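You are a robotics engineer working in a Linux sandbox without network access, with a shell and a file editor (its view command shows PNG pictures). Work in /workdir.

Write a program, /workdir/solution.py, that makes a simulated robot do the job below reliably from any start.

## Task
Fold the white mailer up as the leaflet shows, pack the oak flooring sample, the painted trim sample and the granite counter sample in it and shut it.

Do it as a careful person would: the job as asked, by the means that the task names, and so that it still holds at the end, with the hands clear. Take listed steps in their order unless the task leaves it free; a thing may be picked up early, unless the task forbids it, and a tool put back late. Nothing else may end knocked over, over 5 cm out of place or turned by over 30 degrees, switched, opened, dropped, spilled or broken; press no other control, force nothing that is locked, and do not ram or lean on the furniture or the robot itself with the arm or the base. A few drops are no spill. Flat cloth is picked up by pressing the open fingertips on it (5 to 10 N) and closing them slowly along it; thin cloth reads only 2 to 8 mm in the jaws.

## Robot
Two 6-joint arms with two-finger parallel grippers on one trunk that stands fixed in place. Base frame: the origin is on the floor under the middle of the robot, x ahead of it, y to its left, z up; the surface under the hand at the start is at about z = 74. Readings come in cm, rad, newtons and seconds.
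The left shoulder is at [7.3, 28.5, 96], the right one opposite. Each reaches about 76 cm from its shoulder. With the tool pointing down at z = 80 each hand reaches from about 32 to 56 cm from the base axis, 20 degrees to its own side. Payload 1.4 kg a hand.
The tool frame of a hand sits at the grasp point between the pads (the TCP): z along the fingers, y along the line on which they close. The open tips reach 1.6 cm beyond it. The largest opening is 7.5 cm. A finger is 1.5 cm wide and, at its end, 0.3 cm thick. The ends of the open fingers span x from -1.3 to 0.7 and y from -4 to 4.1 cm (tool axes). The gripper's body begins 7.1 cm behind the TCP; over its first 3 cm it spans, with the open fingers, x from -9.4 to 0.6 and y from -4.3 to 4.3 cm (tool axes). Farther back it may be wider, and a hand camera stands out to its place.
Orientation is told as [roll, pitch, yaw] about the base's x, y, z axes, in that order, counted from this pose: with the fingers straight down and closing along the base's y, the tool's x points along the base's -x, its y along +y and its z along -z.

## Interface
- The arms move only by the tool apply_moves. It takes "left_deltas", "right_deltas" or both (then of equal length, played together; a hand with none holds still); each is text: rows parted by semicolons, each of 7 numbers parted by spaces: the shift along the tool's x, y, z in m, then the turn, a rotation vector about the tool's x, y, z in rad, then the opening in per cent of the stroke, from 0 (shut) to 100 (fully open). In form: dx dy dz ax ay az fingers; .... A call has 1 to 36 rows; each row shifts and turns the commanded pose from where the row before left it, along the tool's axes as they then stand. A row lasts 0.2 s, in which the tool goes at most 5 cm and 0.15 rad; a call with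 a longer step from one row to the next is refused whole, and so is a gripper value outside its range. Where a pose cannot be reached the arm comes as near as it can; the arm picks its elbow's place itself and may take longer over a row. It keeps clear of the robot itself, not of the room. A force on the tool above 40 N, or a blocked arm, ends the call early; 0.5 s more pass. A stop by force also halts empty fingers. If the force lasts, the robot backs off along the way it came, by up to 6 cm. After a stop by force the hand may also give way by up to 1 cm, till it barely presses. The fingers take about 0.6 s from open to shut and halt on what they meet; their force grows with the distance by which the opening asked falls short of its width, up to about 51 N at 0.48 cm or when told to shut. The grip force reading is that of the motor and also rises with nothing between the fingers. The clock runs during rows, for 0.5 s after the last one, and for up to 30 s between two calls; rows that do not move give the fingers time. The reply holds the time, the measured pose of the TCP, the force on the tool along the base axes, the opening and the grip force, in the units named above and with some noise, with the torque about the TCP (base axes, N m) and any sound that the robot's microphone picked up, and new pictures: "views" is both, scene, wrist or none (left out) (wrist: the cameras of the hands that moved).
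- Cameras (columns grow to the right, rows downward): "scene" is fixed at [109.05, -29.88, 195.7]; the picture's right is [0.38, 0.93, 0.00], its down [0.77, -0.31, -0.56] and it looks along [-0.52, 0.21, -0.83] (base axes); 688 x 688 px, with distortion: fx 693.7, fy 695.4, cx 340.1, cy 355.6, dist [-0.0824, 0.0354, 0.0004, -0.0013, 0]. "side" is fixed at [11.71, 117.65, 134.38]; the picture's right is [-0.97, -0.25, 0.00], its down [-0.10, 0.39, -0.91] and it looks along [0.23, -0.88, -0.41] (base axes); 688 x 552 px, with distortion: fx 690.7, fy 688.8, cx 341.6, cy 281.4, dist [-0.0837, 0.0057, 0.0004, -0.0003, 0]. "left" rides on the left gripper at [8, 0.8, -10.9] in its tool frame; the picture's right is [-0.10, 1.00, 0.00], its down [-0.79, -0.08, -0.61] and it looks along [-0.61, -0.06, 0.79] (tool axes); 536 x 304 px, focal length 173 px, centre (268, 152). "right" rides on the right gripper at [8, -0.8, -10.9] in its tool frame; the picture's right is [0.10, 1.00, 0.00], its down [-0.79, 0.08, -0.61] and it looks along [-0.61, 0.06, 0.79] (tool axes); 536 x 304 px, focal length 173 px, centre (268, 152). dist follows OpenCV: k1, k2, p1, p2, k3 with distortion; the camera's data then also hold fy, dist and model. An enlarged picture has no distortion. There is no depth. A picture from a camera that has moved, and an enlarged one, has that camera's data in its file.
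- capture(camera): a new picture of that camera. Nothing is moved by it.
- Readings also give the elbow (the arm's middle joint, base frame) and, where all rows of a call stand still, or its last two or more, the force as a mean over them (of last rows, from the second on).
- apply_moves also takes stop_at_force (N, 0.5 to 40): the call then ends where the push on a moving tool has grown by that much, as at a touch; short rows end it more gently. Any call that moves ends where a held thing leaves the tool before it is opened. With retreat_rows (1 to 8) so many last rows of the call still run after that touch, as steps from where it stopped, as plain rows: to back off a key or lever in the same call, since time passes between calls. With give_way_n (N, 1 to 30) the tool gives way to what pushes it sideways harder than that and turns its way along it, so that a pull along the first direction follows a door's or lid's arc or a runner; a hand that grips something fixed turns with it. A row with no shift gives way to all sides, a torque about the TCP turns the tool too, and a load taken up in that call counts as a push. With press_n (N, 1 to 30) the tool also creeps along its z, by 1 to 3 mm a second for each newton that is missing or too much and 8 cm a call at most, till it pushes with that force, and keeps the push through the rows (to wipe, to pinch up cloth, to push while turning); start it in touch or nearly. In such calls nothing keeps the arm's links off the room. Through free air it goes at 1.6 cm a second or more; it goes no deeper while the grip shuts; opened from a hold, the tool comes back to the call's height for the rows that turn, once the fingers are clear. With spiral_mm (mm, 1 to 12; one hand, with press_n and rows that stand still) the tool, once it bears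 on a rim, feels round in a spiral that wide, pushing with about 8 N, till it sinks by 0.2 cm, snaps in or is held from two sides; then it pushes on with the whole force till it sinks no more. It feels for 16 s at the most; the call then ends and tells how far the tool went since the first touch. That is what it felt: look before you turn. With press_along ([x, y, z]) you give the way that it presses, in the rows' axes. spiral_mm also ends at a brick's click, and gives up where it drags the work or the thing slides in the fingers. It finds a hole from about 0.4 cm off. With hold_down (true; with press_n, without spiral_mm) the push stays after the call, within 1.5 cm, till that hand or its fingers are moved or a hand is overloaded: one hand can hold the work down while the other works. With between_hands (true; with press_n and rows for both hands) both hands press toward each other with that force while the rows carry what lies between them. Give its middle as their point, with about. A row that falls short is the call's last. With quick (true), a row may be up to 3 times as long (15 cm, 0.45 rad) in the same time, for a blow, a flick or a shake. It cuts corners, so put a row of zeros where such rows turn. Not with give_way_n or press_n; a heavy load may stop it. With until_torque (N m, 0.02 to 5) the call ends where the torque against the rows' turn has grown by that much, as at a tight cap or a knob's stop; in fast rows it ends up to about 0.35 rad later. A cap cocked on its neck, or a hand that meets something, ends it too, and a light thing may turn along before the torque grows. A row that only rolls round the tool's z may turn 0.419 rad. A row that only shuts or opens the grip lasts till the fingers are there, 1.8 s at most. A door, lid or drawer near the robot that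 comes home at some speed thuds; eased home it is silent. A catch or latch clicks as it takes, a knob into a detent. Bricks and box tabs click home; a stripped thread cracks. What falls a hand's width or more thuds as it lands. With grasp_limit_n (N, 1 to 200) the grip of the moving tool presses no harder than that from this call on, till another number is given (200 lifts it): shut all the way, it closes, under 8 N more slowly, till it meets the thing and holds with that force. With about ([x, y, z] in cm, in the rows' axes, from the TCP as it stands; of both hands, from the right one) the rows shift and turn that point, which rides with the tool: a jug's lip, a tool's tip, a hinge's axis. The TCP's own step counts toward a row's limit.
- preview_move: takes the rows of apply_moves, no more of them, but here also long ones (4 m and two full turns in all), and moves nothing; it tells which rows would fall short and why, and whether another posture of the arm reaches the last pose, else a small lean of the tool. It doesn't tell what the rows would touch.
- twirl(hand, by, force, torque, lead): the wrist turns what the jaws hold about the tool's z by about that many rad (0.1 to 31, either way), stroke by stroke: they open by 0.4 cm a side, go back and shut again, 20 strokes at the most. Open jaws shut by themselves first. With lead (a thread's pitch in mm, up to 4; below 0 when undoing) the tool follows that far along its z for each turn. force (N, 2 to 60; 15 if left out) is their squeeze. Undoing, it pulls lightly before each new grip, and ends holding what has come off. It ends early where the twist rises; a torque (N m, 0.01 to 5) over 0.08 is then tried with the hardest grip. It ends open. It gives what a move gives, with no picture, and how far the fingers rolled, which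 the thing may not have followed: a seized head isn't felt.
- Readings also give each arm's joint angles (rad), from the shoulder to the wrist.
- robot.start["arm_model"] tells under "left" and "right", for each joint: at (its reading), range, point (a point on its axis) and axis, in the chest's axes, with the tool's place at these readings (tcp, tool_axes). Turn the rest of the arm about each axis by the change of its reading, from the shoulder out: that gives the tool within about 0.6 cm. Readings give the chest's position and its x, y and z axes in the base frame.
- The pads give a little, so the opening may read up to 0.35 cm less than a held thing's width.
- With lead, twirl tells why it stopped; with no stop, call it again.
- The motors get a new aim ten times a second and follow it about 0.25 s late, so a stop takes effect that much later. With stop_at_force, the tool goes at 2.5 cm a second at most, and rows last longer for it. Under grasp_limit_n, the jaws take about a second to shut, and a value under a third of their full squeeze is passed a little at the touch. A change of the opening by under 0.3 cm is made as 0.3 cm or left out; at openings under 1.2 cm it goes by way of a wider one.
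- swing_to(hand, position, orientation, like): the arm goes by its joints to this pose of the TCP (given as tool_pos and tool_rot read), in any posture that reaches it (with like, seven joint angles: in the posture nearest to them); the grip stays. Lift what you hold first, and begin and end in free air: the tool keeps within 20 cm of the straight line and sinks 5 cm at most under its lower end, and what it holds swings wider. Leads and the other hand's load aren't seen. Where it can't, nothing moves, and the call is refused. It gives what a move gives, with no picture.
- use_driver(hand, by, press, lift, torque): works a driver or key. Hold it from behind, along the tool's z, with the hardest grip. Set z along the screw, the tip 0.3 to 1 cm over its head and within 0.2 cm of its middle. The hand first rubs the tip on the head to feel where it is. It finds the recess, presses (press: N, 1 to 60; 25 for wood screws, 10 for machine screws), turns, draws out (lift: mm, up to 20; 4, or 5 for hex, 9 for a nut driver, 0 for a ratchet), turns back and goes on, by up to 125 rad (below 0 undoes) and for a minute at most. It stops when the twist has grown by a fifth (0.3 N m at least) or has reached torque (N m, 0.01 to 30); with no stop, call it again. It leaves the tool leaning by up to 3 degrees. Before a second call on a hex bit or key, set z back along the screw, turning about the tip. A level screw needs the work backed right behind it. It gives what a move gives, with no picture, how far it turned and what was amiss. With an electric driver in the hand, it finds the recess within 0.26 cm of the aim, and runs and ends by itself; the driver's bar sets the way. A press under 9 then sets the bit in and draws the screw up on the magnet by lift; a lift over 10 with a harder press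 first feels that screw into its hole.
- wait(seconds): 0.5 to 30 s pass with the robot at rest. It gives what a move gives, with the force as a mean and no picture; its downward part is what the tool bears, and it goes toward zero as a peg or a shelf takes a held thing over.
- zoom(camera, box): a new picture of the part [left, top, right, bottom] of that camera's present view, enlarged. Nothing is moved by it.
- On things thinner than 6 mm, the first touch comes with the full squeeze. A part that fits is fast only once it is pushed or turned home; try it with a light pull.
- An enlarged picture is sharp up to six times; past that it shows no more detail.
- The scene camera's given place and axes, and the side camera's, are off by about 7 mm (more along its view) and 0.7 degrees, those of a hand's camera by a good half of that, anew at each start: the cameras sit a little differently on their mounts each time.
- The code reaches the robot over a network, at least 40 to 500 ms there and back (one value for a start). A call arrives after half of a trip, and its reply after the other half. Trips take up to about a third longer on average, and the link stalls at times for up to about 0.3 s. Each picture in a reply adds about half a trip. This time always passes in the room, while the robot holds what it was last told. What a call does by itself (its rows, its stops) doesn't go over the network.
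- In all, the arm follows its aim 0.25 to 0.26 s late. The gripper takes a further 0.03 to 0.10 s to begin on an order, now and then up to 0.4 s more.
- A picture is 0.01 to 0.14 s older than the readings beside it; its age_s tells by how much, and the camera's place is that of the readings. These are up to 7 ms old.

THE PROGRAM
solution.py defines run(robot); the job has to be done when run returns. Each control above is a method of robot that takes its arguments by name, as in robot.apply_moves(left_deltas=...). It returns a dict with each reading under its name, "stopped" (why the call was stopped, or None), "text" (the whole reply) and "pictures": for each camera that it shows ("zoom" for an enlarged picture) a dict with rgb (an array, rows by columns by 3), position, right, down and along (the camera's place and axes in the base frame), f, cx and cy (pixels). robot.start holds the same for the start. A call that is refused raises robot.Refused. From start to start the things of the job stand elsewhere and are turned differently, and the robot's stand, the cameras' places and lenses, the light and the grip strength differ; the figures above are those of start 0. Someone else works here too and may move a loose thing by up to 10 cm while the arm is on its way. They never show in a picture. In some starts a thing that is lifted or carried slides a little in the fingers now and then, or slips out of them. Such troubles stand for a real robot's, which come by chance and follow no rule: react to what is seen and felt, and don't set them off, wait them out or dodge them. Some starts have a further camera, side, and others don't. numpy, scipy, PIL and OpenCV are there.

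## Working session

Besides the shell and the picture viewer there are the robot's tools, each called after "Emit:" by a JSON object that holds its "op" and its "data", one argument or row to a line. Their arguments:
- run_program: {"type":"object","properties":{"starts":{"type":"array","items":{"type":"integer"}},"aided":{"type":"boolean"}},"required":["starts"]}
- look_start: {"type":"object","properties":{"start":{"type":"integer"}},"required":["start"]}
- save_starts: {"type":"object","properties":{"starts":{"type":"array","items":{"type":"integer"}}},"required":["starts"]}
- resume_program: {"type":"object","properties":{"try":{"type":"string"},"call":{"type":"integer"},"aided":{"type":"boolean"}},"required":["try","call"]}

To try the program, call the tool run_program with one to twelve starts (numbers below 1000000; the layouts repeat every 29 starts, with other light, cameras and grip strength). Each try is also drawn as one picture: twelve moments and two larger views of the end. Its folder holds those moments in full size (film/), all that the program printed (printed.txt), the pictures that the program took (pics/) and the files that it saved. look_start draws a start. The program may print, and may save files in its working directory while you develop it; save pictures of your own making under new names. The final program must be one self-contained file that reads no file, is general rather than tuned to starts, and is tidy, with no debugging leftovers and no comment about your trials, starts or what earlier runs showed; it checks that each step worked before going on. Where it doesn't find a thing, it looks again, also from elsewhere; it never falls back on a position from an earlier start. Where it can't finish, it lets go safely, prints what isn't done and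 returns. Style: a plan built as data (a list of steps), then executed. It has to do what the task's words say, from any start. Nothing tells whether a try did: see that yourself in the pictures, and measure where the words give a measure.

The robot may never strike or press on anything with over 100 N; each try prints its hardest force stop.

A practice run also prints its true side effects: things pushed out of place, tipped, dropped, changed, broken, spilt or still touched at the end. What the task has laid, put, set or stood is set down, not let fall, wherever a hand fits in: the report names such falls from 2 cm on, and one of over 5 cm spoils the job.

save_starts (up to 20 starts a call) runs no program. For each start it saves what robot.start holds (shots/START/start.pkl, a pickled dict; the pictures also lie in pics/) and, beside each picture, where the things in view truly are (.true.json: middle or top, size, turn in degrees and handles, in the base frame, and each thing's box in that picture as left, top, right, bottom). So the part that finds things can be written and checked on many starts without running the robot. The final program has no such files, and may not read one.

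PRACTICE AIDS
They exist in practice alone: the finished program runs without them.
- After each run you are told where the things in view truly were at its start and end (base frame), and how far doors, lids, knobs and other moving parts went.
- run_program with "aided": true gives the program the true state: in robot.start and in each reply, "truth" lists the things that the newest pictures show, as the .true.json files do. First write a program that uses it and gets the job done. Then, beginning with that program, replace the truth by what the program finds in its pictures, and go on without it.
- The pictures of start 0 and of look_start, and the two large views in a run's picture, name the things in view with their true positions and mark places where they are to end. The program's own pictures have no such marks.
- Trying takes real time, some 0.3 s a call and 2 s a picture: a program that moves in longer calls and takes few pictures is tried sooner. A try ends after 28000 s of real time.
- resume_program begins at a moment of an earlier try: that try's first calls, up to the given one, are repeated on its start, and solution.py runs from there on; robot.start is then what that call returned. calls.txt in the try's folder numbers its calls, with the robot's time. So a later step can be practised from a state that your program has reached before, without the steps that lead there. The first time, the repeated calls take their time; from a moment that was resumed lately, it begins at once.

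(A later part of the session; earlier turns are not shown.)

Emit:
{"op": "run_program", "data": {
  "starts": [222,227,228,229,230,231],
  "aided": true
}}

```text
start 222: the program ran to its end; ended at 626 s after 481 calls; force stops 0; side effects: none; picture: runs/073_start222/film.png
truly, at the start (base frame, cm): white mailer middle [36.2, -24.5, 74.1], turned -137.0 degrees; oak flooring sample middle [70.8, -20.5, 74.8], turned -148.0 degrees; white mailer inside top [36.5, -24.8, 74.3], turned -137.0 degrees; painted trim sample middle [38.5, -55.9, 74.8], turned -26.0 degrees; granite counter sample middle [8.7, -46.8, 74.8], turned -77.0 degrees; white mailer right outer wall middle [26.8, -33.3, 74.1], turned to -0.0 degrees (shut 90.0, open 0.0); white mailer right front ear middle [21.9, -25.9, 74.1], turned to -0.0 degrees (shut 90.0, open 0.0); white mailer right wall top middle [23.9, -36.0, 74.1], turned to 0.0 degrees (shut 90.0, open 0.0); white mailer front wall middle [30.1, -18.0, 74.1], turned to 0.0 degrees (shut 90.0, open 0.0); white mailer right inner wall middle [21.1, -38.6, 74.1], turned to 0.0 degrees (shut 90.0, open 0.0); white mailer right back ear middle [33.9, -38.7, 74.1], turned to 0.0 degrees (shut 90.0, open 0.0); white mailer left front ear middle [38.5, -10.3, 74.1], turned to -0.0 degrees (shut 90.0, open 0.0); white mailer back wall middle [42.3, -31.1, 74.1], turned to -0.0 degrees (shut 90.0, open 0.0); white mailer right lid wing middle [40.3, -44.9, 74.1], turned to 0.0 degrees (shut 90.0, open 0.0); white mailer left outer wall middle [45.7, -15.7, 74.1], turned to -0.0 degrees (shut 90.0, open 0.0); white mailer lid middle [48.3, -37.5, 74.1], turned to -0.0 degrees (shut 90.0, open 0.0)
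truly, at the end (base frame, cm): white mailer middle [40.7, -14.7, 74.1], turned -104.0 degrees; oak flooring sample middle [42.1, -12.7, 75.1], turned -107.0 degrees; white mailer inside top [41.1, -14.8, 74.3], turned -104.0 degrees; painted trim sample middle [40.9, -15.0, 76.7], turned 72.0 degrees; granite counter sample middle [42.0, -11.9, 78.3], turned 77.0 degrees; white mailer right wall top middle [38.5, -23.4, 81.3], turned to 90.2 degrees (shut 90.0, open 0.0); white mailer left front ear middle [40.0, -5.2, 77.6], turned to 89.5 degrees (shut 90.0, open 0.0); white mailer left wall top middle [42.9, -6.0, 81.3], turned to 89.8 degrees (shut 90.0, open 0.0); white mailer right outer wall middle [38.4, -23.8, 77.7], turned to 89.6 degrees (shut 90.0, open 0.0); white mailer right front ear middle [35.6, -22.7, 77.6], turned to 89.5 degrees (shut 90.0, open 0.0); white mailer right inner wall middle [38.6, -23.1, 77.8], turned to 89.2 degrees (shut 90.0, open 0.0); white mailer right back ear middle [41.3, -24.2, 77.5], turned to 89.5 degrees (shut 90.0, open 0.0); white mailer right lid wing middle [38.9, -22.6, 78.4], turned to 91.7 degrees (shut 90.0, open 0.0); white mailer left outer wall middle [43.0, -5.6, 77.7], turned to 89.6 degrees (shut 90.0, open 0.0); white mailer left inner wall middle [42.8, -6.3, 77.8], turned to 89.6 degrees (shut 90.0, open 0.0); white mailer left lid wing middle [42.9, -6.8, 78.4], turned to 89.2 degrees (shut 90.0, open 0.0)
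truly, parts that move: white mailer right outer wall turns from 90 (shut) to 0 (open) degrees: -0 at the start, -0 to 90.3 on the way, 89.6 at the end; white mailer right front ear turns from 90 (shut) to 0 (open) degrees: -0 at the start, -70.2 to 90 on the way, 89.5 at the end; white mailer right wall top turns from 90 (shut) to 0 (open) degrees: 0 at the start, 0 to 99.1 on the way, 90.2 at the end; white mailer front wall turns from 90 (shut) to 0 (open) degrees: 0 at the start, 0 to 159 on the way, 89.3 at the end; white mailer right inner wall turns from 90 (shut) to 0 (open) degrees: 0 at the start, 0 to 107.8 on the way, 89.2 at the end; white mailer right back ear turns from 90 (shut) to 0 (open) degrees: 0 at the start, 0 to 95 on the way, 89.5 at the end; white mailer left front ear turns from 90 (shut) to 0 (open) degrees: -0 at the start, -70.2 to 90 on the way, 89.5 at the end; white mailer back wall turns from 90 (shut) to 0 (open) degrees: -0 at the start, -0 to 91.1 on the way, 91 at the end
The mailer is folded, packed and shut.

start 227: the program ran to its end; ended at 520 s after 288 calls; force stops 0; side effects: none; picture: runs/073_start227/film.png
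truly, at the start (base frame, cm): white mailer middle [41.0, 3.7, 74.1], turned -91.0 degrees; oak flooring sample middle [59.3, 35.6, 74.8], turned -178.0 degrees; white mailer inside top [41.4, 3.7, 74.3], turned -91.0 degrees; painted trim sample middle [62.5, -27.6, 74.8], turned 48.0 degrees; granite counter sample middle [37.4, -31.6, 74.8], turned -91.0 degrees; white mailer left front ear middle [32.3, 15.3, 74.1], turned to -0.0 degrees (shut 90.0, open 0.0); white mailer front wall middle [32.0, 3.9, 74.1], turned to 0.0 degrees (shut 90.0, open 0.0); white mailer left outer wall middle [41.1, 16.6, 74.1], turned to -0.0 degrees (shut 90.0, open 0.0); white mailer left wall top middle [41.2, 20.5, 74.1], turned to 0.0 degrees (shut 90.0, open 0.0); white mailer left inner wall middle [41.2, 24.3, 74.1], turned to 0.0 degrees (shut 90.0, open 0.0); white mailer right front ear middle [32.0, -7.5, 74.1], turned to -0.0 degrees (shut 90.0, open 0.0); white mailer right inner wall middle [40.7, -16.9, 74.1], turned to 0.0 degrees (shut 90.0, open 0.0); white mailer right wall top middle [40.7, -13.0, 74.1], turned to 0.0 degrees (shut 90.0, open 0.0); white mailer left back ear middle [49.9, 15.0, 74.1], turned to 0.0 degrees (shut 90.0, open 0.0); white mailer right outer wall middle [40.8, -9.2, 74.1], turned to -0.0 degrees (shut 90.0, open 0.0); white mailer back wall middle [49.9, 3.6, 74.1], turned to -0.0 degrees (shut 90.0, open 0.0)
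truly, at the end (base frame, cm): white mailer middle [39.1, -0.1, 74.1], turned -93.0 degrees; oak flooring sample middle [40.1, -2.8, 75.1], turned 87.0 degrees; white mailer inside top [39.5, -0.1, 74.3], turned -93.0 degrees; painted trim sample middle [40.1, 3.8, 76.3], turned 87.0 degrees; granite counter sample middle [39.8, 4.5, 77.8], turned 87.0 degrees; white mailer tuck flap middle [45.2, -0.4, 94.9], turned to -0.5 degrees (shut 90.0, open 0.0); white mailer lid middle [44.8, -0.4, 86.5], turned to -1.5 degrees (shut 90.0, open 0.0); white mailer right lid wing middle [44.3, -11.2, 86.4], turned to -1.2 degrees (shut 90.0, open 0.0); white mailer right wall top middle [38.7, -9.1, 81.3], turned to 89.6 degrees (shut 90.0, open 0.0); white mailer front wall middle [33.7, 0.2, 77.7], turned to 89.3 degrees (shut 90.0, open 0.0); white mailer left lid wing middle [45.4, 10.4, 86.4], turned to 0.6 degrees (shut 90.0, open 0.0); white mailer left wall top middle [39.6, 8.9, 81.3], turned to 85.1 degrees (shut 90.0, open 0.0); white mailer right inner wall middle [38.7, -8.7, 77.8], turned to 89.8 degrees (shut 90.0, open 0.0); white mailer right outer wall middle [38.7, -9.4, 77.7], turned to 89.6 degrees (shut 90.0, open 0.0); white mailer back wall middle [44.6, -0.4, 77.7], turned to 89.1 degrees (shut 90.0, open 0.0); white mailer right front ear middle [35.6, -8.9, 77.6], turned to 89.5 degrees (shut 90.0, open 0.0)
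truly, parts that move: white mailer left front ear turns from 90 (shut) to 0 (open) degrees: -0 at the start, -68.8 to 90 on the way, 89.5 at the end; white mailer front wall turns from 90 (shut) to 0 (open) degrees: 0 at the start, 0 to 158.6 on the way, 89.3 at the end; white mailer left outer wall turns from 90 (shut) to 0 (open) degrees: -0 at the start, -0 to 90.4 on the way, 89.6 at the end; white mailer left wall top turns from 90 (shut) to 0 (open) degrees: 0 at the start, 0 to 86.5 on the way, 85.1 at the end; white mailer left inner wall turns from 90 (shut) to 0 (open) degrees: 0 at the start, 0 to 132.8 on the way, 94.3 at the end; white mailer right front ear turns from 90 (shut) to 0 (open) degrees: -0 at the start, -68.8 to 90 on the way, 89.5 at the end; white mailer right inner wall turns from 90 (shut) to 0 (open) degrees: 0 at the start, 0 to 131.8 on the way, 89.8 at the end; white mailer right wall top turns from 90 (shut) to 0 (open) degrees: 0 at the start, 0 to 90.9 on the way, 89.6 at the end

start 228: the program ran to its end; ended at 445 s after 265 calls; force stops 0; side effects: none; picture: runs/073_start228/film.png
truly, at the start (base frame, cm): white mailer middle [39.4, 3.9, 74.1], turned -99.0 degrees; oak flooring sample middle [41.2, 39.4, 74.8], turned 143.0 degrees; white mailer inside top [39.8, 3.9, 74.3], turned -99.0 degrees; painted trim sample middle [52.7, -32.2, 74.8], turned 8.0 degrees; granite counter sample middle [55.7, -18.2, 74.8], turned 105.0 degrees; white mailer left front ear middle [32.4, 16.5, 74.1], turned to -0.0 degrees (shut 90.0, open 0.0); white mailer front wall middle [30.6, 5.2, 74.1], turned to 0.0 degrees (shut 90.0, open 0.0); white mailer right wall top middle [36.9, -12.7, 74.1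], turned to 0.0 degrees (shut 90.0, open 0.0); white mailer right inner wall middle [36.4, -16.5, 74.1], turned to 0.0 degrees (shut 90.0, open 0.0); white mailer right front ear middle [29.0, -6.0, 74.1], turned to -0.0 degrees (shut 90.0, open 0.0); white mailer left outer wall middle [41.3, 16.7, 74.1], turned to -0.0 degrees (shut 90.0, open 0.0); white mailer right outer wall middle [37.5, -8.8, 74.1], turned to -0.0 degrees (shut 90.0, open 0.0); white mailer left wall top middle [41.9, 20.5, 74.1], turned to 0.0 degrees (shut 90.0, open 0.0); white mailer left inner wall middle [42.5, 24.3, 74.1], turned to 0.0 degrees (shut 90.0, open 0.0); white mailer right back ear middle [46.4, -8.7, 74.1], turned to 0.0 degrees (shut 90.0, open 0.0); white mailer left back ear middle [49.8, 13.9, 74.1], turned to 0.0 degrees (shut 90.0, open 0.0)
truly, at the end (base frame, cm): white mailer middle [39.2, 0.3, 74.1], turned -82.0 degrees; oak flooring sample middle [42.0, -1.6, 75.1], turned 98.0 degrees; white mailer inside top [39.6, 0.4, 74.3], turned -82.0 degrees; painted trim sample middle [52.7, -32.3, 74.8], turned 10.0 degrees; granite counter sample middle [39.8, -33.8, 74.8], turned 120.0 degrees; white mailer lid middle [44.7, 1.2, 86.5], turned to -0.8 degrees (shut 90.0, open 0.0); white mailer front wall middle [33.8, -0.4, 77.7], turned to 89.0 degrees (shut 90.0, open 0.0); white mailer left wall top middle [37.9, 9.3, 81.3], turned to 89.1 degrees (shut 90.0, open 0.0); white mailer right wall top middle [40.5, -8.6, 81.3], turned to 88.6 degrees (shut 90.0, open 0.0); white mailer back wall middle [44.6, 1.1, 77.7], turned to 89.4 degrees (shut 90.0, open 0.0); white mailer tuck flap middle [44.9, 1.2, 94.9], turned to -0.2 degrees (shut 90.0, open 0.0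); white mailer left inner wall middle [38.0, 8.9, 77.8], turned to 90.3 degrees (shut 90.0, open 0.0); white mailer right inner wall middle [40.5, -8.2, 77.8], turned to 90.8 degrees (shut 90.0, open 0.0); white mailer left front ear middle [34.9, 8.8, 77.6], turned to 89.5 degrees (shut 90.0, open 0.0); white mailer right front ear middle [37.5, -9.0, 77.6], turned to 89.5 degrees (shut 90.0, open 0.0); white mailer left outer wall middle [37.9, 9.6, 77.7], turned to 89.6 degrees (shut 90.0, open 0.0)
truly, parts that move: white mailer left front ear turns from 90 (shut) to 0 (open) degrees: -0 at the start, -71 to 90 on the way, 89.5 at the end; white mailer front wall turns from 90 (shut) to 0 (open) degrees: 0 at the start, 0 to 159.1 on the way, 89 at the end; white mailer right wall top turns from 90 (shut) to 0 (open) degrees: 0 at the start, 0 to 89.9 on the way, 88.6 at the end; white mailer right inner wall turns from 90 (shut) to 0 (open) degrees: 0 at the start, 0 to 133 on the way, 90.8 at the end; white mailer right front ear turns from 90 (shut) to 0 (open) degrees: -0 at the start, -71 to 90.1 on the way, 89.5 at the end; white mailer left outer wall turns from 90 (shut) to 0 (open) degrees: -0 at the start, -0 to 90.4 on the way, 89.6 at the end; white mailer right outer wall turns from 90 (shut) to 0 (open) degrees: -0 at the start, -3.7 to 90.4 on the way, 89.6 at the end; white mailer left wall top turns from 90 (shut) to 0 (open) degrees: 0 at the start, 0 to 90.6 on the way, 89.1 at the end

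start 229: the program ran to its end; ended at 412 s after 316 calls; force stops 0; side effects: none; picture: runs/073_start229/film.png
truly, at the start (base frame, cm): white mailer middle [38.7, 8.5, 74.1], turned -105.0 degrees; oak flooring sample middle [39.5, 41.3, 74.8], turned -145.0 degrees; white mailer inside top [39.1, 8.4, 74.3], turned -105.0 degrees; painted trim sample middle [46.5, -34.6, 74.8], turned -25.0 degrees; granite counter sample middle [49.1, -20.1, 74.8], turned 134.0 degrees; white mailer front wall middle [30.1, 10.8, 74.1], turned to 0.0 degrees (shut 90.0, open 0.0); white mailer left front ear middle [33.2, 21.8, 74.1], turned to -0.0 degrees (shut 90.0, open 0.0); white mailer left outer wall middle [42.1, 20.9, 74.1], turned to -0.0 degrees (shut 90.0, open 0.0); white mailer right front ear middle [27.2, -0.2, 74.1], turned to -0.0 degrees (shut 90.0, open 0.0); white mailer left wall top middle [43.1, 24.7, 74.1], turned to 0.0 degrees (shut 90.0, open 0.0); white mailer left inner wall middle [44.1, 28.3, 74.1], turned to 0.0 degrees (shut 90.0, open 0.0); white mailer right outer wall middle [35.4, -4.0, 74.1], turned to -0.0 degrees (shut 90.0, open 0.0); white mailer back wall middle [47.4, 6.1, 74.1], turned to -0.0 degrees (shut 90.0, open 0.0); white mailer left back ear middle [50.2, 17.1, 74.1], turned to 0.0 degrees (shut 90.0, open 0.0); white mailer right wall top middle [34.3, -7.7, 74.1], turned to 0.0 degrees (shut 90.0, open 0.0); white mailer right back ear middle [44.2, -4.8, 74.1], turned to 0.0 degrees (shut 90.0, open 0.0)
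truly, at the end (base frame, cm): white mailer middle [38.0, 2.6, 74.1], turned -91.0 degrees; oak flooring sample middle [38.7, 0.3, 75.1], turned 93.0 degrees; white mailer inside top [38.4, 2.6, 74.3], turned -91.0 degrees; painted trim sample middle [38.4, -0.6, 76.7], turned 87.0 degrees; granite counter sample middle [38.8, 5.8, 77.1], turned -92.0 degrees; white mailer tuck flap middle [44.1, 2.4, 94.9], turned to -0.5 degrees (shut 90.0, open 0.0); white mailer lid middle [43.7, 2.5, 86.5], turned to -1.5 degrees (shut 90.0, open 0.0); white mailer right lid wing middle [43.5, -8.4, 86.4], turned to -1.3 degrees (shut 90.0, open 0.0); white mailer right wall top middle [37.7, -6.4, 81.3], turned to 88.8 degrees (shut 90.0, open 0.0); white mailer right inner wall middle [37.7, -6.0, 77.8], turned to 90.6 degrees (shut 90.0, open 0.0); white mailer front wall middle [32.5, 2.7, 77.7], turned to 89.3 degrees (shut 90.0, open 0.0); white mailer right outer wall middle [37.7, -6.8, 77.7], turned to 89.6 degrees (shut 90.0, open 0.0); white mailer right front ear middle [34.7, -6.3, 77.6], turned to 89.5 degrees (shut 90.0, open 0.0); white mailer left lid wing middle [43.9, 13.3, 86.4], turned to 1.0 degrees (shut 90.0, open 0.0); white mailer left wall top middle [38.2, 11.6, 81.3], turned to 90.3 degrees (shut 90.0, open 0.0); white mailer back wall middle [43.4, 2.5, 77.7], turned to 89.1 degrees (shut 90.0, open 0.0)
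truly, parts that move: white mailer front wall turns from 90 (shut) to 0 (open) degrees: 0 at the start, 0 to 159.3 on the way, 89.3 at the end; white mailer left front ear turns from 90 (shut) to 0 (open) degrees: -0 at the start, -71.6 to 90.2 on the way, 89.5 at the end; white mailer left outer wall turns from 90 (shut) to 0 (open) degrees: -0 at the start, -0 to 90.3 on the way, 89.6 at the end; white mailer right front ear turns from 90 (shut) to 0 (open) degrees: -0 at the start, -71.6 to 90 on the way, 89.5 at the end; white mailer left wall top turns from 90 (shut) to 0 (open) degrees: 0 at the start, 0 to 98.9 on the way, 90.3 at the end; white mailer left inner wall turns from 90 (shut) to 0 (open) degrees: 0 at the start, 0 to 107 on the way, 89.2 at the end; white mailer right outer wall turns from 90 (shut) to 0 (open) degrees: -0 at the start, -4.2 to 90.4 on the way, 89.6 at the end; white mailer back wall turns from 90 (shut) to 0 (open) degrees: -0 at the start, -0.2 to 90.8 on the way, 89.1 at the end

start 230: the program ran to its end; ended at 379 s after 268 calls; force stops 0; side effects: none; picture: runs/073_start230/film.png
truly, at the start (base frame, cm): white mailer middle [33.1, 4.4, 74.1], turned -80.0 degrees; oak flooring sample middle [48.4, 39.4, 74.8], turned -161.0 degrees; white mailer inside top [33.5, 4.5, 74.3], turned -80.0 degrees; painted trim sample middle [50.5, -36.0, 74.8], turned 41.0 degrees; granite counter sample middle [52.5, -16.5, 74.8], turned -8.0 degrees; white mailer left outer wall middle [30.9, 17.1, 74.1], turned to -0.0 degrees (shut 90.0, open 0.0); white mailer left front ear middle [22.5, 14.1, 74.1], turned to -0.0 degrees (shut 90.0, open 0.0); white mailer left wall top middle [30.3, 21.0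, 74.1], turned to 0.0 degrees (shut 90.0, open 0.0); white mailer left back ear middle [39.8, 17.2, 74.1], turned to 0.0 degrees (shut 90.0, open 0.0); white mailer front wall middle [24.3, 2.9, 74.1], turned to 0.0 degrees (shut 90.0, open 0.0); white mailer left inner wall middle [29.6, 24.7, 74.1], turned to 0.0 degrees (shut 90.0, open 0.0); white mailer back wall middle [42.0, 6.0, 74.1], turned to -0.0 degrees (shut 90.0, open 0.0); white mailer right front ear middle [26.4, -8.3, 74.1], turned to -0.0 degrees (shut 90.0, open 0.0); white mailer right outer wall middle [35.3, -8.3, 74.1], turned to -0.0 degrees (shut 90.0, open 0.0); white mailer right wall top middle [36.0, -12.1, 74.1], turned to 0.0 degrees (shut 90.0, open 0.0); white mailer right inner wall middle [36.6, -15.9, 74.1], turned to 0.0 degrees (shut 90.0, open 0.0)
truly, at the end (base frame, cm): white mailer middle [40.0, 1.5, 74.1], turned -86.0 degrees; oak flooring sample middle [42.3, 4.3, 75.1], turned 94.0 degrees; white mailer inside top [40.4, 1.5, 74.3], turned -86.0 degrees; painted trim sample middle [50.5, -36.0, 74.8], turned 41.0 degrees; granite counter sample middle [57.0, -24.6, 74.8], turned -1.0 degrees; white mailer left wall top middle [39.4, 10.5, 81.3], turned to 89.4 degrees (shut 90.0, open 0.0); white mailer lid middle [45.6, 1.8, 86.5], turned to -0.8 degrees (shut 90.0, open 0.0); white mailer left lid wing middle [44.9, 12.6, 86.4], turned to 0.5 degrees (shut 90.0, open 0.0); white mailer left inner wall middle [39.4, 10.1, 77.8], turned to 90.0 degrees (shut 90.0, open 0.0); white mailer left front ear middle [36.3, 10.3, 77.6], turned to 89.5 degrees (shut 90.0, open 0.0); white mailer left outer wall middle [39.4, 10.8, 77.7], turned to 89.6 degrees (shut 90.0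, open 0.0); white mailer front wall middle [34.5, 1.1, 77.7], turned to 89.3 degrees (shut 90.0, open 0.0); white mailer left back ear middle [42.4, 10.7, 77.6], turned to 89.5 degrees (shut 90.0, open 0.0); white mailer back wall middle [45.4, 1.8, 77.7], turned to 89.3 degrees (shut 90.0, open 0.0); white mailer tuck flap middle [45.8, 1.8, 94.9], turned to -0.6 degrees (shut 90.0, open 0.0); white mailer right wall top middle [40.5, -7.5, 81.3], turned to 83.7 degrees (shut 90.0, open 0.0)
truly, parts that move: white mailer left outer wall turns from 90 (shut) to 0 (open) degrees: -0 at the start, -0 to 90.4 on the way, 89.6 at the end; white mailer left front ear turns from 90 (shut) to 0 (open) degrees: -0 at the start, -73.2 to 90 on the way, 89.5 at the end; white mailer left wall top turns from 90 (shut) to 0 (open) degrees: 0 at the start, 0 to 90.9 on the way, 89.4 at the end; white mailer left back ear turns from 90 (shut) to 0 (open) degrees: 0 at the start, 0 to 91.1 on the way, 89.5 at the end; white mailer front wall turns from 90 (shut) to 0 (open) degrees: 0 at the start, 0 to 159.8 on the way, 89.3 at the end; white mailer left inner wall turns from 90 (shut) to 0 (open) degrees: 0 at the start, 0 to 130.6 on the way, 90 at the end; white mailer back wall turns from 90 (shut) to 0 (open) degrees: -0 at the start, -0.2 to 90.1 on the way, 89.3 at the end; white mailer right front ear turns from 90 (shut) to 0 (open) degrees: -0 at the start, -73.2 to 90 on the way, 89.5 at the end

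start 231: the program ran to its end; ended at 567 s after 308 calls; force stops 0; side effects: none; picture: runs/073_start231/film.png
truly, at the start (base frame, cm): white mailer middle [34.7, -6.1, 74.1], turned -115.0 degrees; oak flooring sample middle [43.5, 27.8, 74.8], turned -19.0 degrees; white mailer inside top [35.1, -6.2, 74.3], turned -115.0 degrees; painted trim sample middle [48.1, -52.7, 74.8], turned -165.0 degrees; granite counter sample middle [55.3, -31.8, 74.8], turned 76.0 degrees; white mailer front wall middle [26.6, -2.3, 74.1], turned to 0.0 degrees (shut 90.0, open 0.0); white mailer left front ear middle [31.4, 8.0, 74.1], turned to -0.0 degrees (shut 90.0, open 0.0); white mailer left outer wall middle [40.1, 5.7, 74.1], turned to -0.0 degrees (shut 90.0, open 0.0); white mailer right front ear middle [21.9, -12.7, 74.1], turned to -0.0 degrees (shut 90.0, open 0.0); white mailer right inner wall middle [26.1, -24.8, 74.1], turned to 0.0 degrees (shut 90.0, open 0.0); white mailer left wall top middle [41.7, 9.2, 74.1], turned to 0.0 degrees (shut 90.0, open 0.0); white mailer right wall top middle [27.7, -21.3, 74.1], turned to 0.0 degrees (shut 90.0, open 0.0); white mailer right outer wall middle [29.3, -17.8, 74.1], turned to -0.0 degrees (shut 90.0, open 0.0); white mailer back wall middle [42.8, -9.8, 74.1], turned to -0.0 degrees (shut 90.0, open 0.0); white mailer left inner wall middle [43.3, 12.7, 74.1], turned to 0.0 degrees (shut 90.0, open 0.0); white mailer right back ear middle [37.9, -20.1, 74.1], turned to 0.0 degrees (shut 90.0, open 0.0)
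truly, at the end (base frame, cm): white mailer middle [37.9, -0.5, 74.1], turned -90.0 degrees; oak flooring sample middle [38.9, 2.7, 75.1], turned -90.0 degrees; white mailer inside top [38.3, -0.5, 74.3], turned -90.0 degrees; painted trim sample middle [38.1, 2.3, 76.7], turned -91.0 degrees; granite counter sample middle [38.1, -4.7, 76.9], turned 89.0 degrees; white mailer tuck flap middle [44.0, -0.6, 94.9], turned to -0.5 degrees (shut 90.0, open 0.0); white mailer lid middle [43.6, -0.6, 86.5], turned to -1.3 degrees (shut 90.0, open 0.0); white mailer right lid wing middle [43.6, -11.4, 86.4], turned to -1.3 degrees (shut 90.0, open 0.0); white mailer right wall top middle [37.8, -9.5, 81.3], turned to 85.7 degrees (shut 90.0, open 0.0); white mailer left lid wing middle [43.6, 10.3, 86.4], turned to 1.1 degrees (shut 90.0, open 0.0); white mailer left wall top middle [38.0, 8.5, 81.3], turned to 89.7 degrees (shut 90.0, open 0.0); white mailer front wall middle [32.4, -0.5, 77.7], turned to 89.3 degrees (shut 90.0, open 0.0); white mailer right inner wall middle [37.8, -9.2, 77.8], turned to 93.7 degrees (shut 90.0, open 0.0); white mailer back wall middle [43.3, -0.6, 77.7], turned to 89.1 degrees (shut 90.0, open 0.0); white mailer right outer wall middle [37.8, -9.9, 77.7], turned to 89.6 degrees (shut 90.0, open 0.0); white mailer right front ear middle [34.8, -9.5, 77.6], turned to 89.5 degrees (shut 90.0, open 0.0)
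truly, parts that move: white mailer front wall turns from 90 (shut) to 0 (open) degrees: 0 at the start, 0 to 158.7 on the way, 89.3 at the end; white mailer left front ear turns from 90 (shut) to 0 (open) degrees: -0 at the start, -69.9 to 90 on the way, 89.5 at the end; white mailer left outer wall turns from 90 (shut) to 0 (open) degrees: -0 at the start, -0 to 90.3 on the way, 89.6 at the end; white mailer right front ear turns from 90 (shut) to 0 (open) degrees: -0 at the start, -69.9 to 90 on the way, 89.5 at the end; white mailer right inner wall turns from 90 (shut) to 0 (open) degrees: 0 at the start, 0 to 132.2 on the way, 93.7 at the end; white mailer left wall top turns from 90 (shut) to 0 (open) degrees: 0 at the start, 0 to 99.1 on the way, 89.7 at the end; white mailer right wall top turns from 90 (shut) to 0 (open) degrees: 0 at the start, 0 to 86.9 on the way, 85.7 at the end; white mailer right outer wall turns from 90 (shut) to 0 (open) degrees: -0 at the start, -5.4 to 90.4 on the way, 89.6 at the end
```

```bash
cd /workdir; ls runs | tail -20; grep -E "OFF|in box|TROUBLE|Traceback|Error" -A3 /workdir/runs/073_start*/log.txt | cut -c1-260 | head -150
```

```text
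070_start215
070_start216
070_start217
070_start218
070_start219
071_start208
072_start179
072_start208
072_start220
072_start221
072_start223
072_start224
072_start225
072_start226
073_start222
073_start227
073_start228
073_start229
073_start230
073_start231
/workdir/runs/073_start222/log.txt:     OFF oak f 2.7
/workdir/runs/073_start222/log.txt-  L66 c335 t441 centre<pack q0.86 [ 42.1 -14.5   0. ] d [-0.4  1.   2. ]
/workdir/runs/073_start222/log.txt:     in box oak f [0.6 1.7] true [0.7 1.9] z 75.1 tilt 0
/workdir/runs/073_start222/log.txt-== pack the painted trim sample call 336 t444
/workdir/runs/073_start222/log.txt-  L67 c341 t449 find_sample<approach q0.78 [ 42.1 -14.5   0.2] d [-0.4  1.   2.2]
/workdir/runs/073_start222/log.txt-     find paint [ 36.6 -45.7 224.1] d [0.6 1.3 1.1]
--
/workdir/runs/073_start222/log.txt:     OFF paint -3.0
/workdir/runs/073_start222/log.txt-  L70 c362 t473 centre<pack q0.86 [ 42.2 -14.5   0.7] d [-0.4  1.1  2.7]
/workdir/runs/073_start222/log.txt:     in box paint [ 0.5 -2.9] true [ 0.6 -3.9] z 76.4 tilt 17
/workdir/runs/073_start222/log.txt-     call 363 the right forearm leant on something, up to 4 N
/workdir/runs/073_start222/log.txt-  L71 c372 t484 centre<pack q0.85 [ 42.6 -14.9   3.9] d [-0.4  1.2  1.9] lwt=97(90)
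/workdir/runs/073_start222/log.txt:     in box paint [ 0.3 -0.6] true [ 0.5 -0.6] z 76.7 tilt 0
/workdir/runs/073_start222/log.txt-== pack the granite counter sample call 373 t487
/workdir/runs/073_start222/log.txt-  L72 c378 t493 find_sample<approach q0.78 [ 42.7 -15.    4.1] d [-0.3  1.1  2.1]
/workdir/runs/073_start222/log.txt-     find grani [ 26.5 -58.  -32.5] d [ 1.3  0.6 -1.5]
--
/workdir/runs/073_start222/log.txt:     OFF grani 3.6
/workdir/runs/073_start222/log.txt-  L74 c394 t516 centre<pack q0.86 [ 42.6 -15.    4.1] d [-0.5  1.1  2.1]
/workdir/runs/073_start222/log.txt:     in box grani [0.4 2.7] true [0.6 2.8] z 78.3 tilt 0
/workdir/runs/073_start222/log.txt-== fold the tuck call 395 t518
/workdir/runs/073_start222/log.txt-  L75 c399 t524 reach<hold_lid q0.86 [ 42.6 -14.8   3.8] d [-0.5  1.3  1.8]
/workdir/runs/073_start222/log.txt-  L76 c403 t528 hold_lid<fold_tuck q0.87 [ 42.8 -14.9   3.9] d [-0.5  1.2  1.9]
--
/workdir/runs/073_start227/log.txt:     OFF oak f -2.7
/workdir/runs/073_start227/log.txt-  L47 c237 t427 centre<pack q0.88 [40.1  0.  -1.6] d [0.9 0.2 0.4]
/workdir/runs/073_start227/log.txt:     in box oak f [ 0.8 -2. ] true [ 1.1 -2.7] z 75.1 tilt 0
/workdir/runs/073_start227/log.txt-== pack the painted trim sample call 238 t432
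/workdir/runs/073_start227/log.txt-  L48 c243 t439 find_sample<approach q0.88 [40.2  0.1 -2.1] d [ 1.   0.3 -0.1] lwt=81(85)
/workdir/runs/073_start227/log.txt-     find paint [ 63.5 -28.   50. ] d [ 1.  -0.4  2. ]
--
/workdir/runs/073_start227/log.txt:     OFF paint 3.0
/workdir/runs/073_start227/log.txt-  L50 c259 t466 centre<pack q0.86 [40.  -0.  -2.5] d [0.9 0.1 0.5]
/workdir/runs/073_start227/log.txt:     in box paint [0.7 2.5] true [0.7 3.9] z 76.3 tilt 16
/workdir/runs/073_start227/log.txt-== pack the granite counter sample call 260 t471
/workdir/runs/073_start227/log.txt-  L51 c265 t479 find_sample<approach q0.80 [40.  -0.1 -2.7] d [ 0.9 -0.   0.3]
/workdir/runs/073_start227/log.txt-     find grani [ 38.8 -32.   90. ] d [ 1.4 -0.4  1. ]
--
/workdir/runs/073_start227/log.txt:     OFF grani 3.6
/workdir/runs/073_start227/log.txt-  L53 c281 t510 centre<pack q0.84 [40.  -0.1 -2.3] d [0.9 0.  0.7] row=96(90)
/workdir/runs/073_start227/log.txt:     in box grani None true [0.5 4.6] z 77.8 tilt 16
/workdir/runs/073_start227/log.txt:  TROUBLE the granite counter sample does not show in the box @ pack>centre call 281 | l tip [-12.5  36.6  16.2] gap 7.48 F [1.  0.2 0.5] | r tip [ 0.3 -0.1  9.9] gap 2.98 F [ 4.1  2.4 -0.5]
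/workdir/runs/073_start227/log.txt-     call 282 every row is in reach
/workdir/runs/073_start227/log.txt-     call 284 every row is in reach
/workdir/runs/073_start227/log.txt-  L54 c288 t518 back_off q0.82 [40.  -0.2 -2.4] d [ 0.9 -0.1  0.6]
--
/workdir/runs/073_start227/log.txt:Traceback (most recent call last):
/workdir/runs/073_start227/log.txt-  File "solution.py", line 2078, in run
/workdir/runs/073_start227/log.txt-    if STATE is None: return _run(R)
/workdir/runs/073_start227/log.txt-                             ~~~~^^^
--
/workdir/runs/073_start227/log.txt:_pickle.PicklingError: Can't pickle <class '<run_path>.Grip'>: import of module '<run_path>' failed
/workdir/runs/073_start227/log.txt-
/workdir/runs/073_start227/log.txt-END t518 calls 288
--
/workdir/runs/073_start228/log.txt:     OFF oak f -2.7
/workdir/runs/073_start228/log.txt-  L49 c257 t432 centre<pack q0.81 [37.7  0.3  0.6] d [ 0.3  0.3 -0.4]
/workdir/runs/073_start228/log.txt:     in box oak f [ 0.6 -2.3] true [ 0.8 -2.1] z 75.1 tilt 0
/workdir/runs/073_start228/log.txt:  TROUBLE the oak flooring sample is not in the jaws @ pack>centre>check_load call 258 | l tip [ 0.5 -2.6  2.4] gap 0.00 F [ 0.9 -0.7 -2.2] | r tip [-10.7  37.1  16.4] gap 7.46 F [0.1 0.3 0.2]
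/workdir/runs/073_start228/log.txt-     call 259 every row is in reach
/workdir/runs/073_start228/log.txt-     call 261 every row is in reach
/workdir/runs/073_start228/log.txt-  L50 c265 t443 back_off q0.82 [39.5  0.7  8.7] d [0.3 0.4 0.7]
--
/workdir/runs/073_start228/log.txt:Traceback (most recent call last):
/workdir/runs/073_start228/log.txt-  File "solution.py", line 2078, in run
/workdir/runs/073_start228/log.txt-    if STATE is None: return _run(R)
/workdir/runs/073_start228/log.txt-                             ~~~~^^^
--
/workdir/runs/073_start228/log.txt:_pickle.PicklingError: Can't pickle <class '<run_path>.Grip'>: import of module '<run_path>' failed
/workdir/runs/073_start228/log.txt-
/workdir/runs/073_start228/log.txt-END t443 calls 265
--
/workdir/runs/073_start229/log.txt:     OFF oak f -2.7
/workdir/runs/073_start229/log.txt-  L49 c255 t333 centre<pack q0.83 [38.4 -0.1  2.5] d [ 0.6 -0.9 -0.5]
/workdir/runs/073_start229/log.txt:     in box oak f [ 0.2 -2.2] true [ 0.5 -2.7] z 75.1 tilt 0
/workdir/runs/073_start229/log.txt-  L50 c265 t344 centre<pack q0.84 [38.6  1.7 -2.5] d [ 0.7 -0.9 -1.5]
/workdir/runs/073_start229/log.txt:     in box oak f [ 0.3 -1.9] true [ 0.7 -2.3] z 75.1 tilt 0
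/workdir/runs/073_start229/log.txt-== pack the painted trim sample call 266 t347
/workdir/runs/073_start229/log.txt-  L51 c271 t353 find_sample<approach q0.85 [38.6  1.8 -3.2] d [ 0.7 -0.8 -2.2] row=92(90)
/workdir/runs/073_start229/log.txt-     find paint [ 46.1 -35.5 155. ] d [-0.4 -0.9  0. ]
--
/workdir/runs/073_start229/log.txt:     OFF paint -3.0
/workdir/runs/073_start229/log.txt-  L53 c287 t375 centre<pack q0.82 [38.7  1.7 -3.1] d [ 0.7 -0.9 -2.1]
/workdir/runs/073_start229/log.txt:     in box paint [ 0.4 -1.6] true [ 0.5 -3.2] z 76.7 tilt 0
/workdir/runs/073_start229/log.txt-== pack the granite counter sample call 288 t377
/workdir/runs/073_start229/log.txt-  L54 c293 t384 find_sample<approach q0.80 [38.7  1.7 -3.4] d [ 0.7 -0.9 -2.4]
/workdir/runs/073_start229/log.txt-     find grani [ 55.5 -27.8 -63.3] d [-0.5 -1.1 -4.3]
--
/workdir/runs/073_start229/log.txt:     OFF grani 3.6
/workdir/runs/073_start229/log.txt-  L56 c309 t407 centre<pack q0.82 [38.8  1.6 -3. ] d [ 0.8 -1.  -2. ]
/workdir/runs/073_start229/log.txt:     in box grani None true [0.7 3.2] z 77.1 tilt 35
/workdir/runs/073_start229/log.txt:  TROUBLE the granite counter sample does not show in the box @ pack>centre call 309 | l tip [-12.9  36.7  16.4] gap 7.50 F [ 0.8 -0.9 -0.4] | r tip [0.4 0.2 9.8] gap 3.02 F [ 1.   3.  -2.3]
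/workdir/runs/073_start229/log.txt-     call 310 every row is in reach
/workdir/runs/073_start229/log.txt-     call 312 every row is in reach
/workdir/runs/073_start229/log.txt-  L57 c316 t412 back_off q0.82 [38.9  1.5 -2.9] d [ 0.9 -1.1 -1.9]
--
/workdir/runs/073_start229/log.txt:Traceback (most recent call last):
/workdir/runs/073_start229/log.txt-  File "solution.py", line 2078, in run
/workdir/runs/073_start229/log.txt-    if STATE is None: return _run(R)
/workdir/runs/073_start229/log.txt-                             ~~~~^^^
--
/workdir/runs/073_start229/log.txt:_pickle.PicklingError: Can't pickle <class '<run_path>.Grip'>: import of module '<run_path>' failed
/workdir/runs/073_start229/log.txt-
/workdir/runs/073_start229/log.txt-END t412 calls 316
--
/workdir/runs/073_start230/log.txt:     OFF oak f 2.7
/workdir/runs/073_start230/log.txt-  L50 c260 t368 centre<pack q0.82 [38.2  0.3  1.3] d [-0.4 -1.3 -2.7]
/workdir/runs/073_start230/log.txt:     in box oak f [0.4 2.1] true [0.9 2.8] z 75.1 tilt 0
/workdir/runs/073_start230/log.txt:  TROUBLE the oak flooring sample is not in the jaws @ pack>centre>check_load call 261 | l tip [0.4 2.  2.3] gap 0.00 F [ 1.2 -1.3 -1.9] | r tip [-11.9  36.8  16.3] gap 7.49 F [ 0.7 -0.4  0.2]
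/workdir/runs/073_start230/log.txt-     call 262 every row is in reach
/workdir/runs/073_start230/log.txt-     call 264 every row is in reach
/workdir/runs/073_start230/log.txt-  L51 c268 t378 back_off q0.80 [39.5  0.3  1.3] d [-0.5 -1.2 -2.7]
--
/workdir/runs/073_start230/log.txt:Traceback (most recent call last):
/workdir/runs/073_start230/log.txt-  File "solution.py", line 2078, in run
/workdir/runs/073_start230/log.txt-    if STATE is None: return _run(R)
/workdir/runs/073_start230/log.txt-                             ~~~~^^^
--
/workdir/runs/073_start230/log.txt:_pickle.PicklingError: Can't pickle <class '<run_path>.Grip'>: import of module '<run_path>' failed
/workdir/runs/073_start230/log.txt-
/workdir/runs/073_start230/log.txt-END t378 calls 268
--
/workdir/runs/073_start231/log.txt:     OFF oak f 2.7
/workdir/runs/073_start231/log.txt-  L49 c257 t477 centre<pack q0.86 [37.6  0.4  0.8] d [-0.3  0.9  0.8] lwt=80(90)
/workdir/runs/073_start231/log.txt:     in box oak f [0.9 1.9] true [1.  3.2] z 75.1 tilt 0
/workdir/runs/073_start231/log.txt-== pack the painted trim sample call 258 t482
/workdir/runs/073_start231/log.txt-  L50 c263 t489 find_sample<approach q0.85 [37.7  0.1  0.9] d [-0.2  0.6  0.9]
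/workdir/runs/073_start231/log.txt-     find paint [ 49.6 -52.   15.6] d [1.5 0.7 0.6]
--
/workdir/runs/073_start231/log.txt:     OFF paint 3.0
/workdir/runs/073_start231/log.txt-  L52 c279 t518 centre<pack q0.87 [37.8  0.1  0.9] d [-0.1  0.6  0.9] lwt=73(90)
/workdir/runs/073_start231/log.txt:     in box paint [0.3 1.7] true [0.4 2.6] z 76.7 tilt 0
/workdir/runs/073_start231/log.txt-== pack the granite counter sample call 280 t522
/workdir/runs/073_start231/log.txt-  L53 c285 t530 find_sample<approach q0.78 [37.8  0.1  0.9] d [-0.1  0.6  0.9]
/workdir/runs/073_start231/log.txt-     find grani [ 56.  -30.3  78.6] d [0.7 1.5 2.6]
--
/workdir/runs/073_start231/log.txt:     OFF grani -3.6
/workdir/runs/073_start231/log.txt-  L55 c301 t556 centre<pack q0.86 [37.7  0.2  0.9] d [-0.2  0.7  0.9] lwt=66(90)
/workdir/runs/073_start231/log.txt:     in box grani None true [ 0.2 -4.2] z 76.9 tilt 31
/workdir/runs/073_start231/log.txt:  TROUBLE the granite counter sample does not show in the box @ pack>centre call 301 | l tip [-10.1  37.2  16.2] gap 7.51 F [0.8 0.1 0. ] | r tip [ 0.7 -0.3 10.5] gap 2.96 F [-3.5 -3.4 -0.3]
/workdir/runs/073_start231/log.txt-     call 302 every row is in reach
/workdir/runs/073_start231/log.txt-     call 304 every row is in reach
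/workdir/runs/073_start231/log.txt-  L56 c308 t565 back_off q0.86 [37.7  0.1  1.1] d [-0.2  0.6  1.1]
--
/workdir/runs/073_start231/log.txt:Traceback (most recent call last):
/workdir/runs/073_start231/log.txt-  File "solution.py", line 2078, in run
/workdir/runs/073_start231/log.txt-    if STATE is None: return _run(R)
/workdir/runs/073_start231/log.txt-                             ~~~~^^^
--
/workdir/runs/073_start231/log.txt:_pickle.PicklingError: Can't pickle <class '<run_path>.Grip'>: import of module '<run_path>' failed
```

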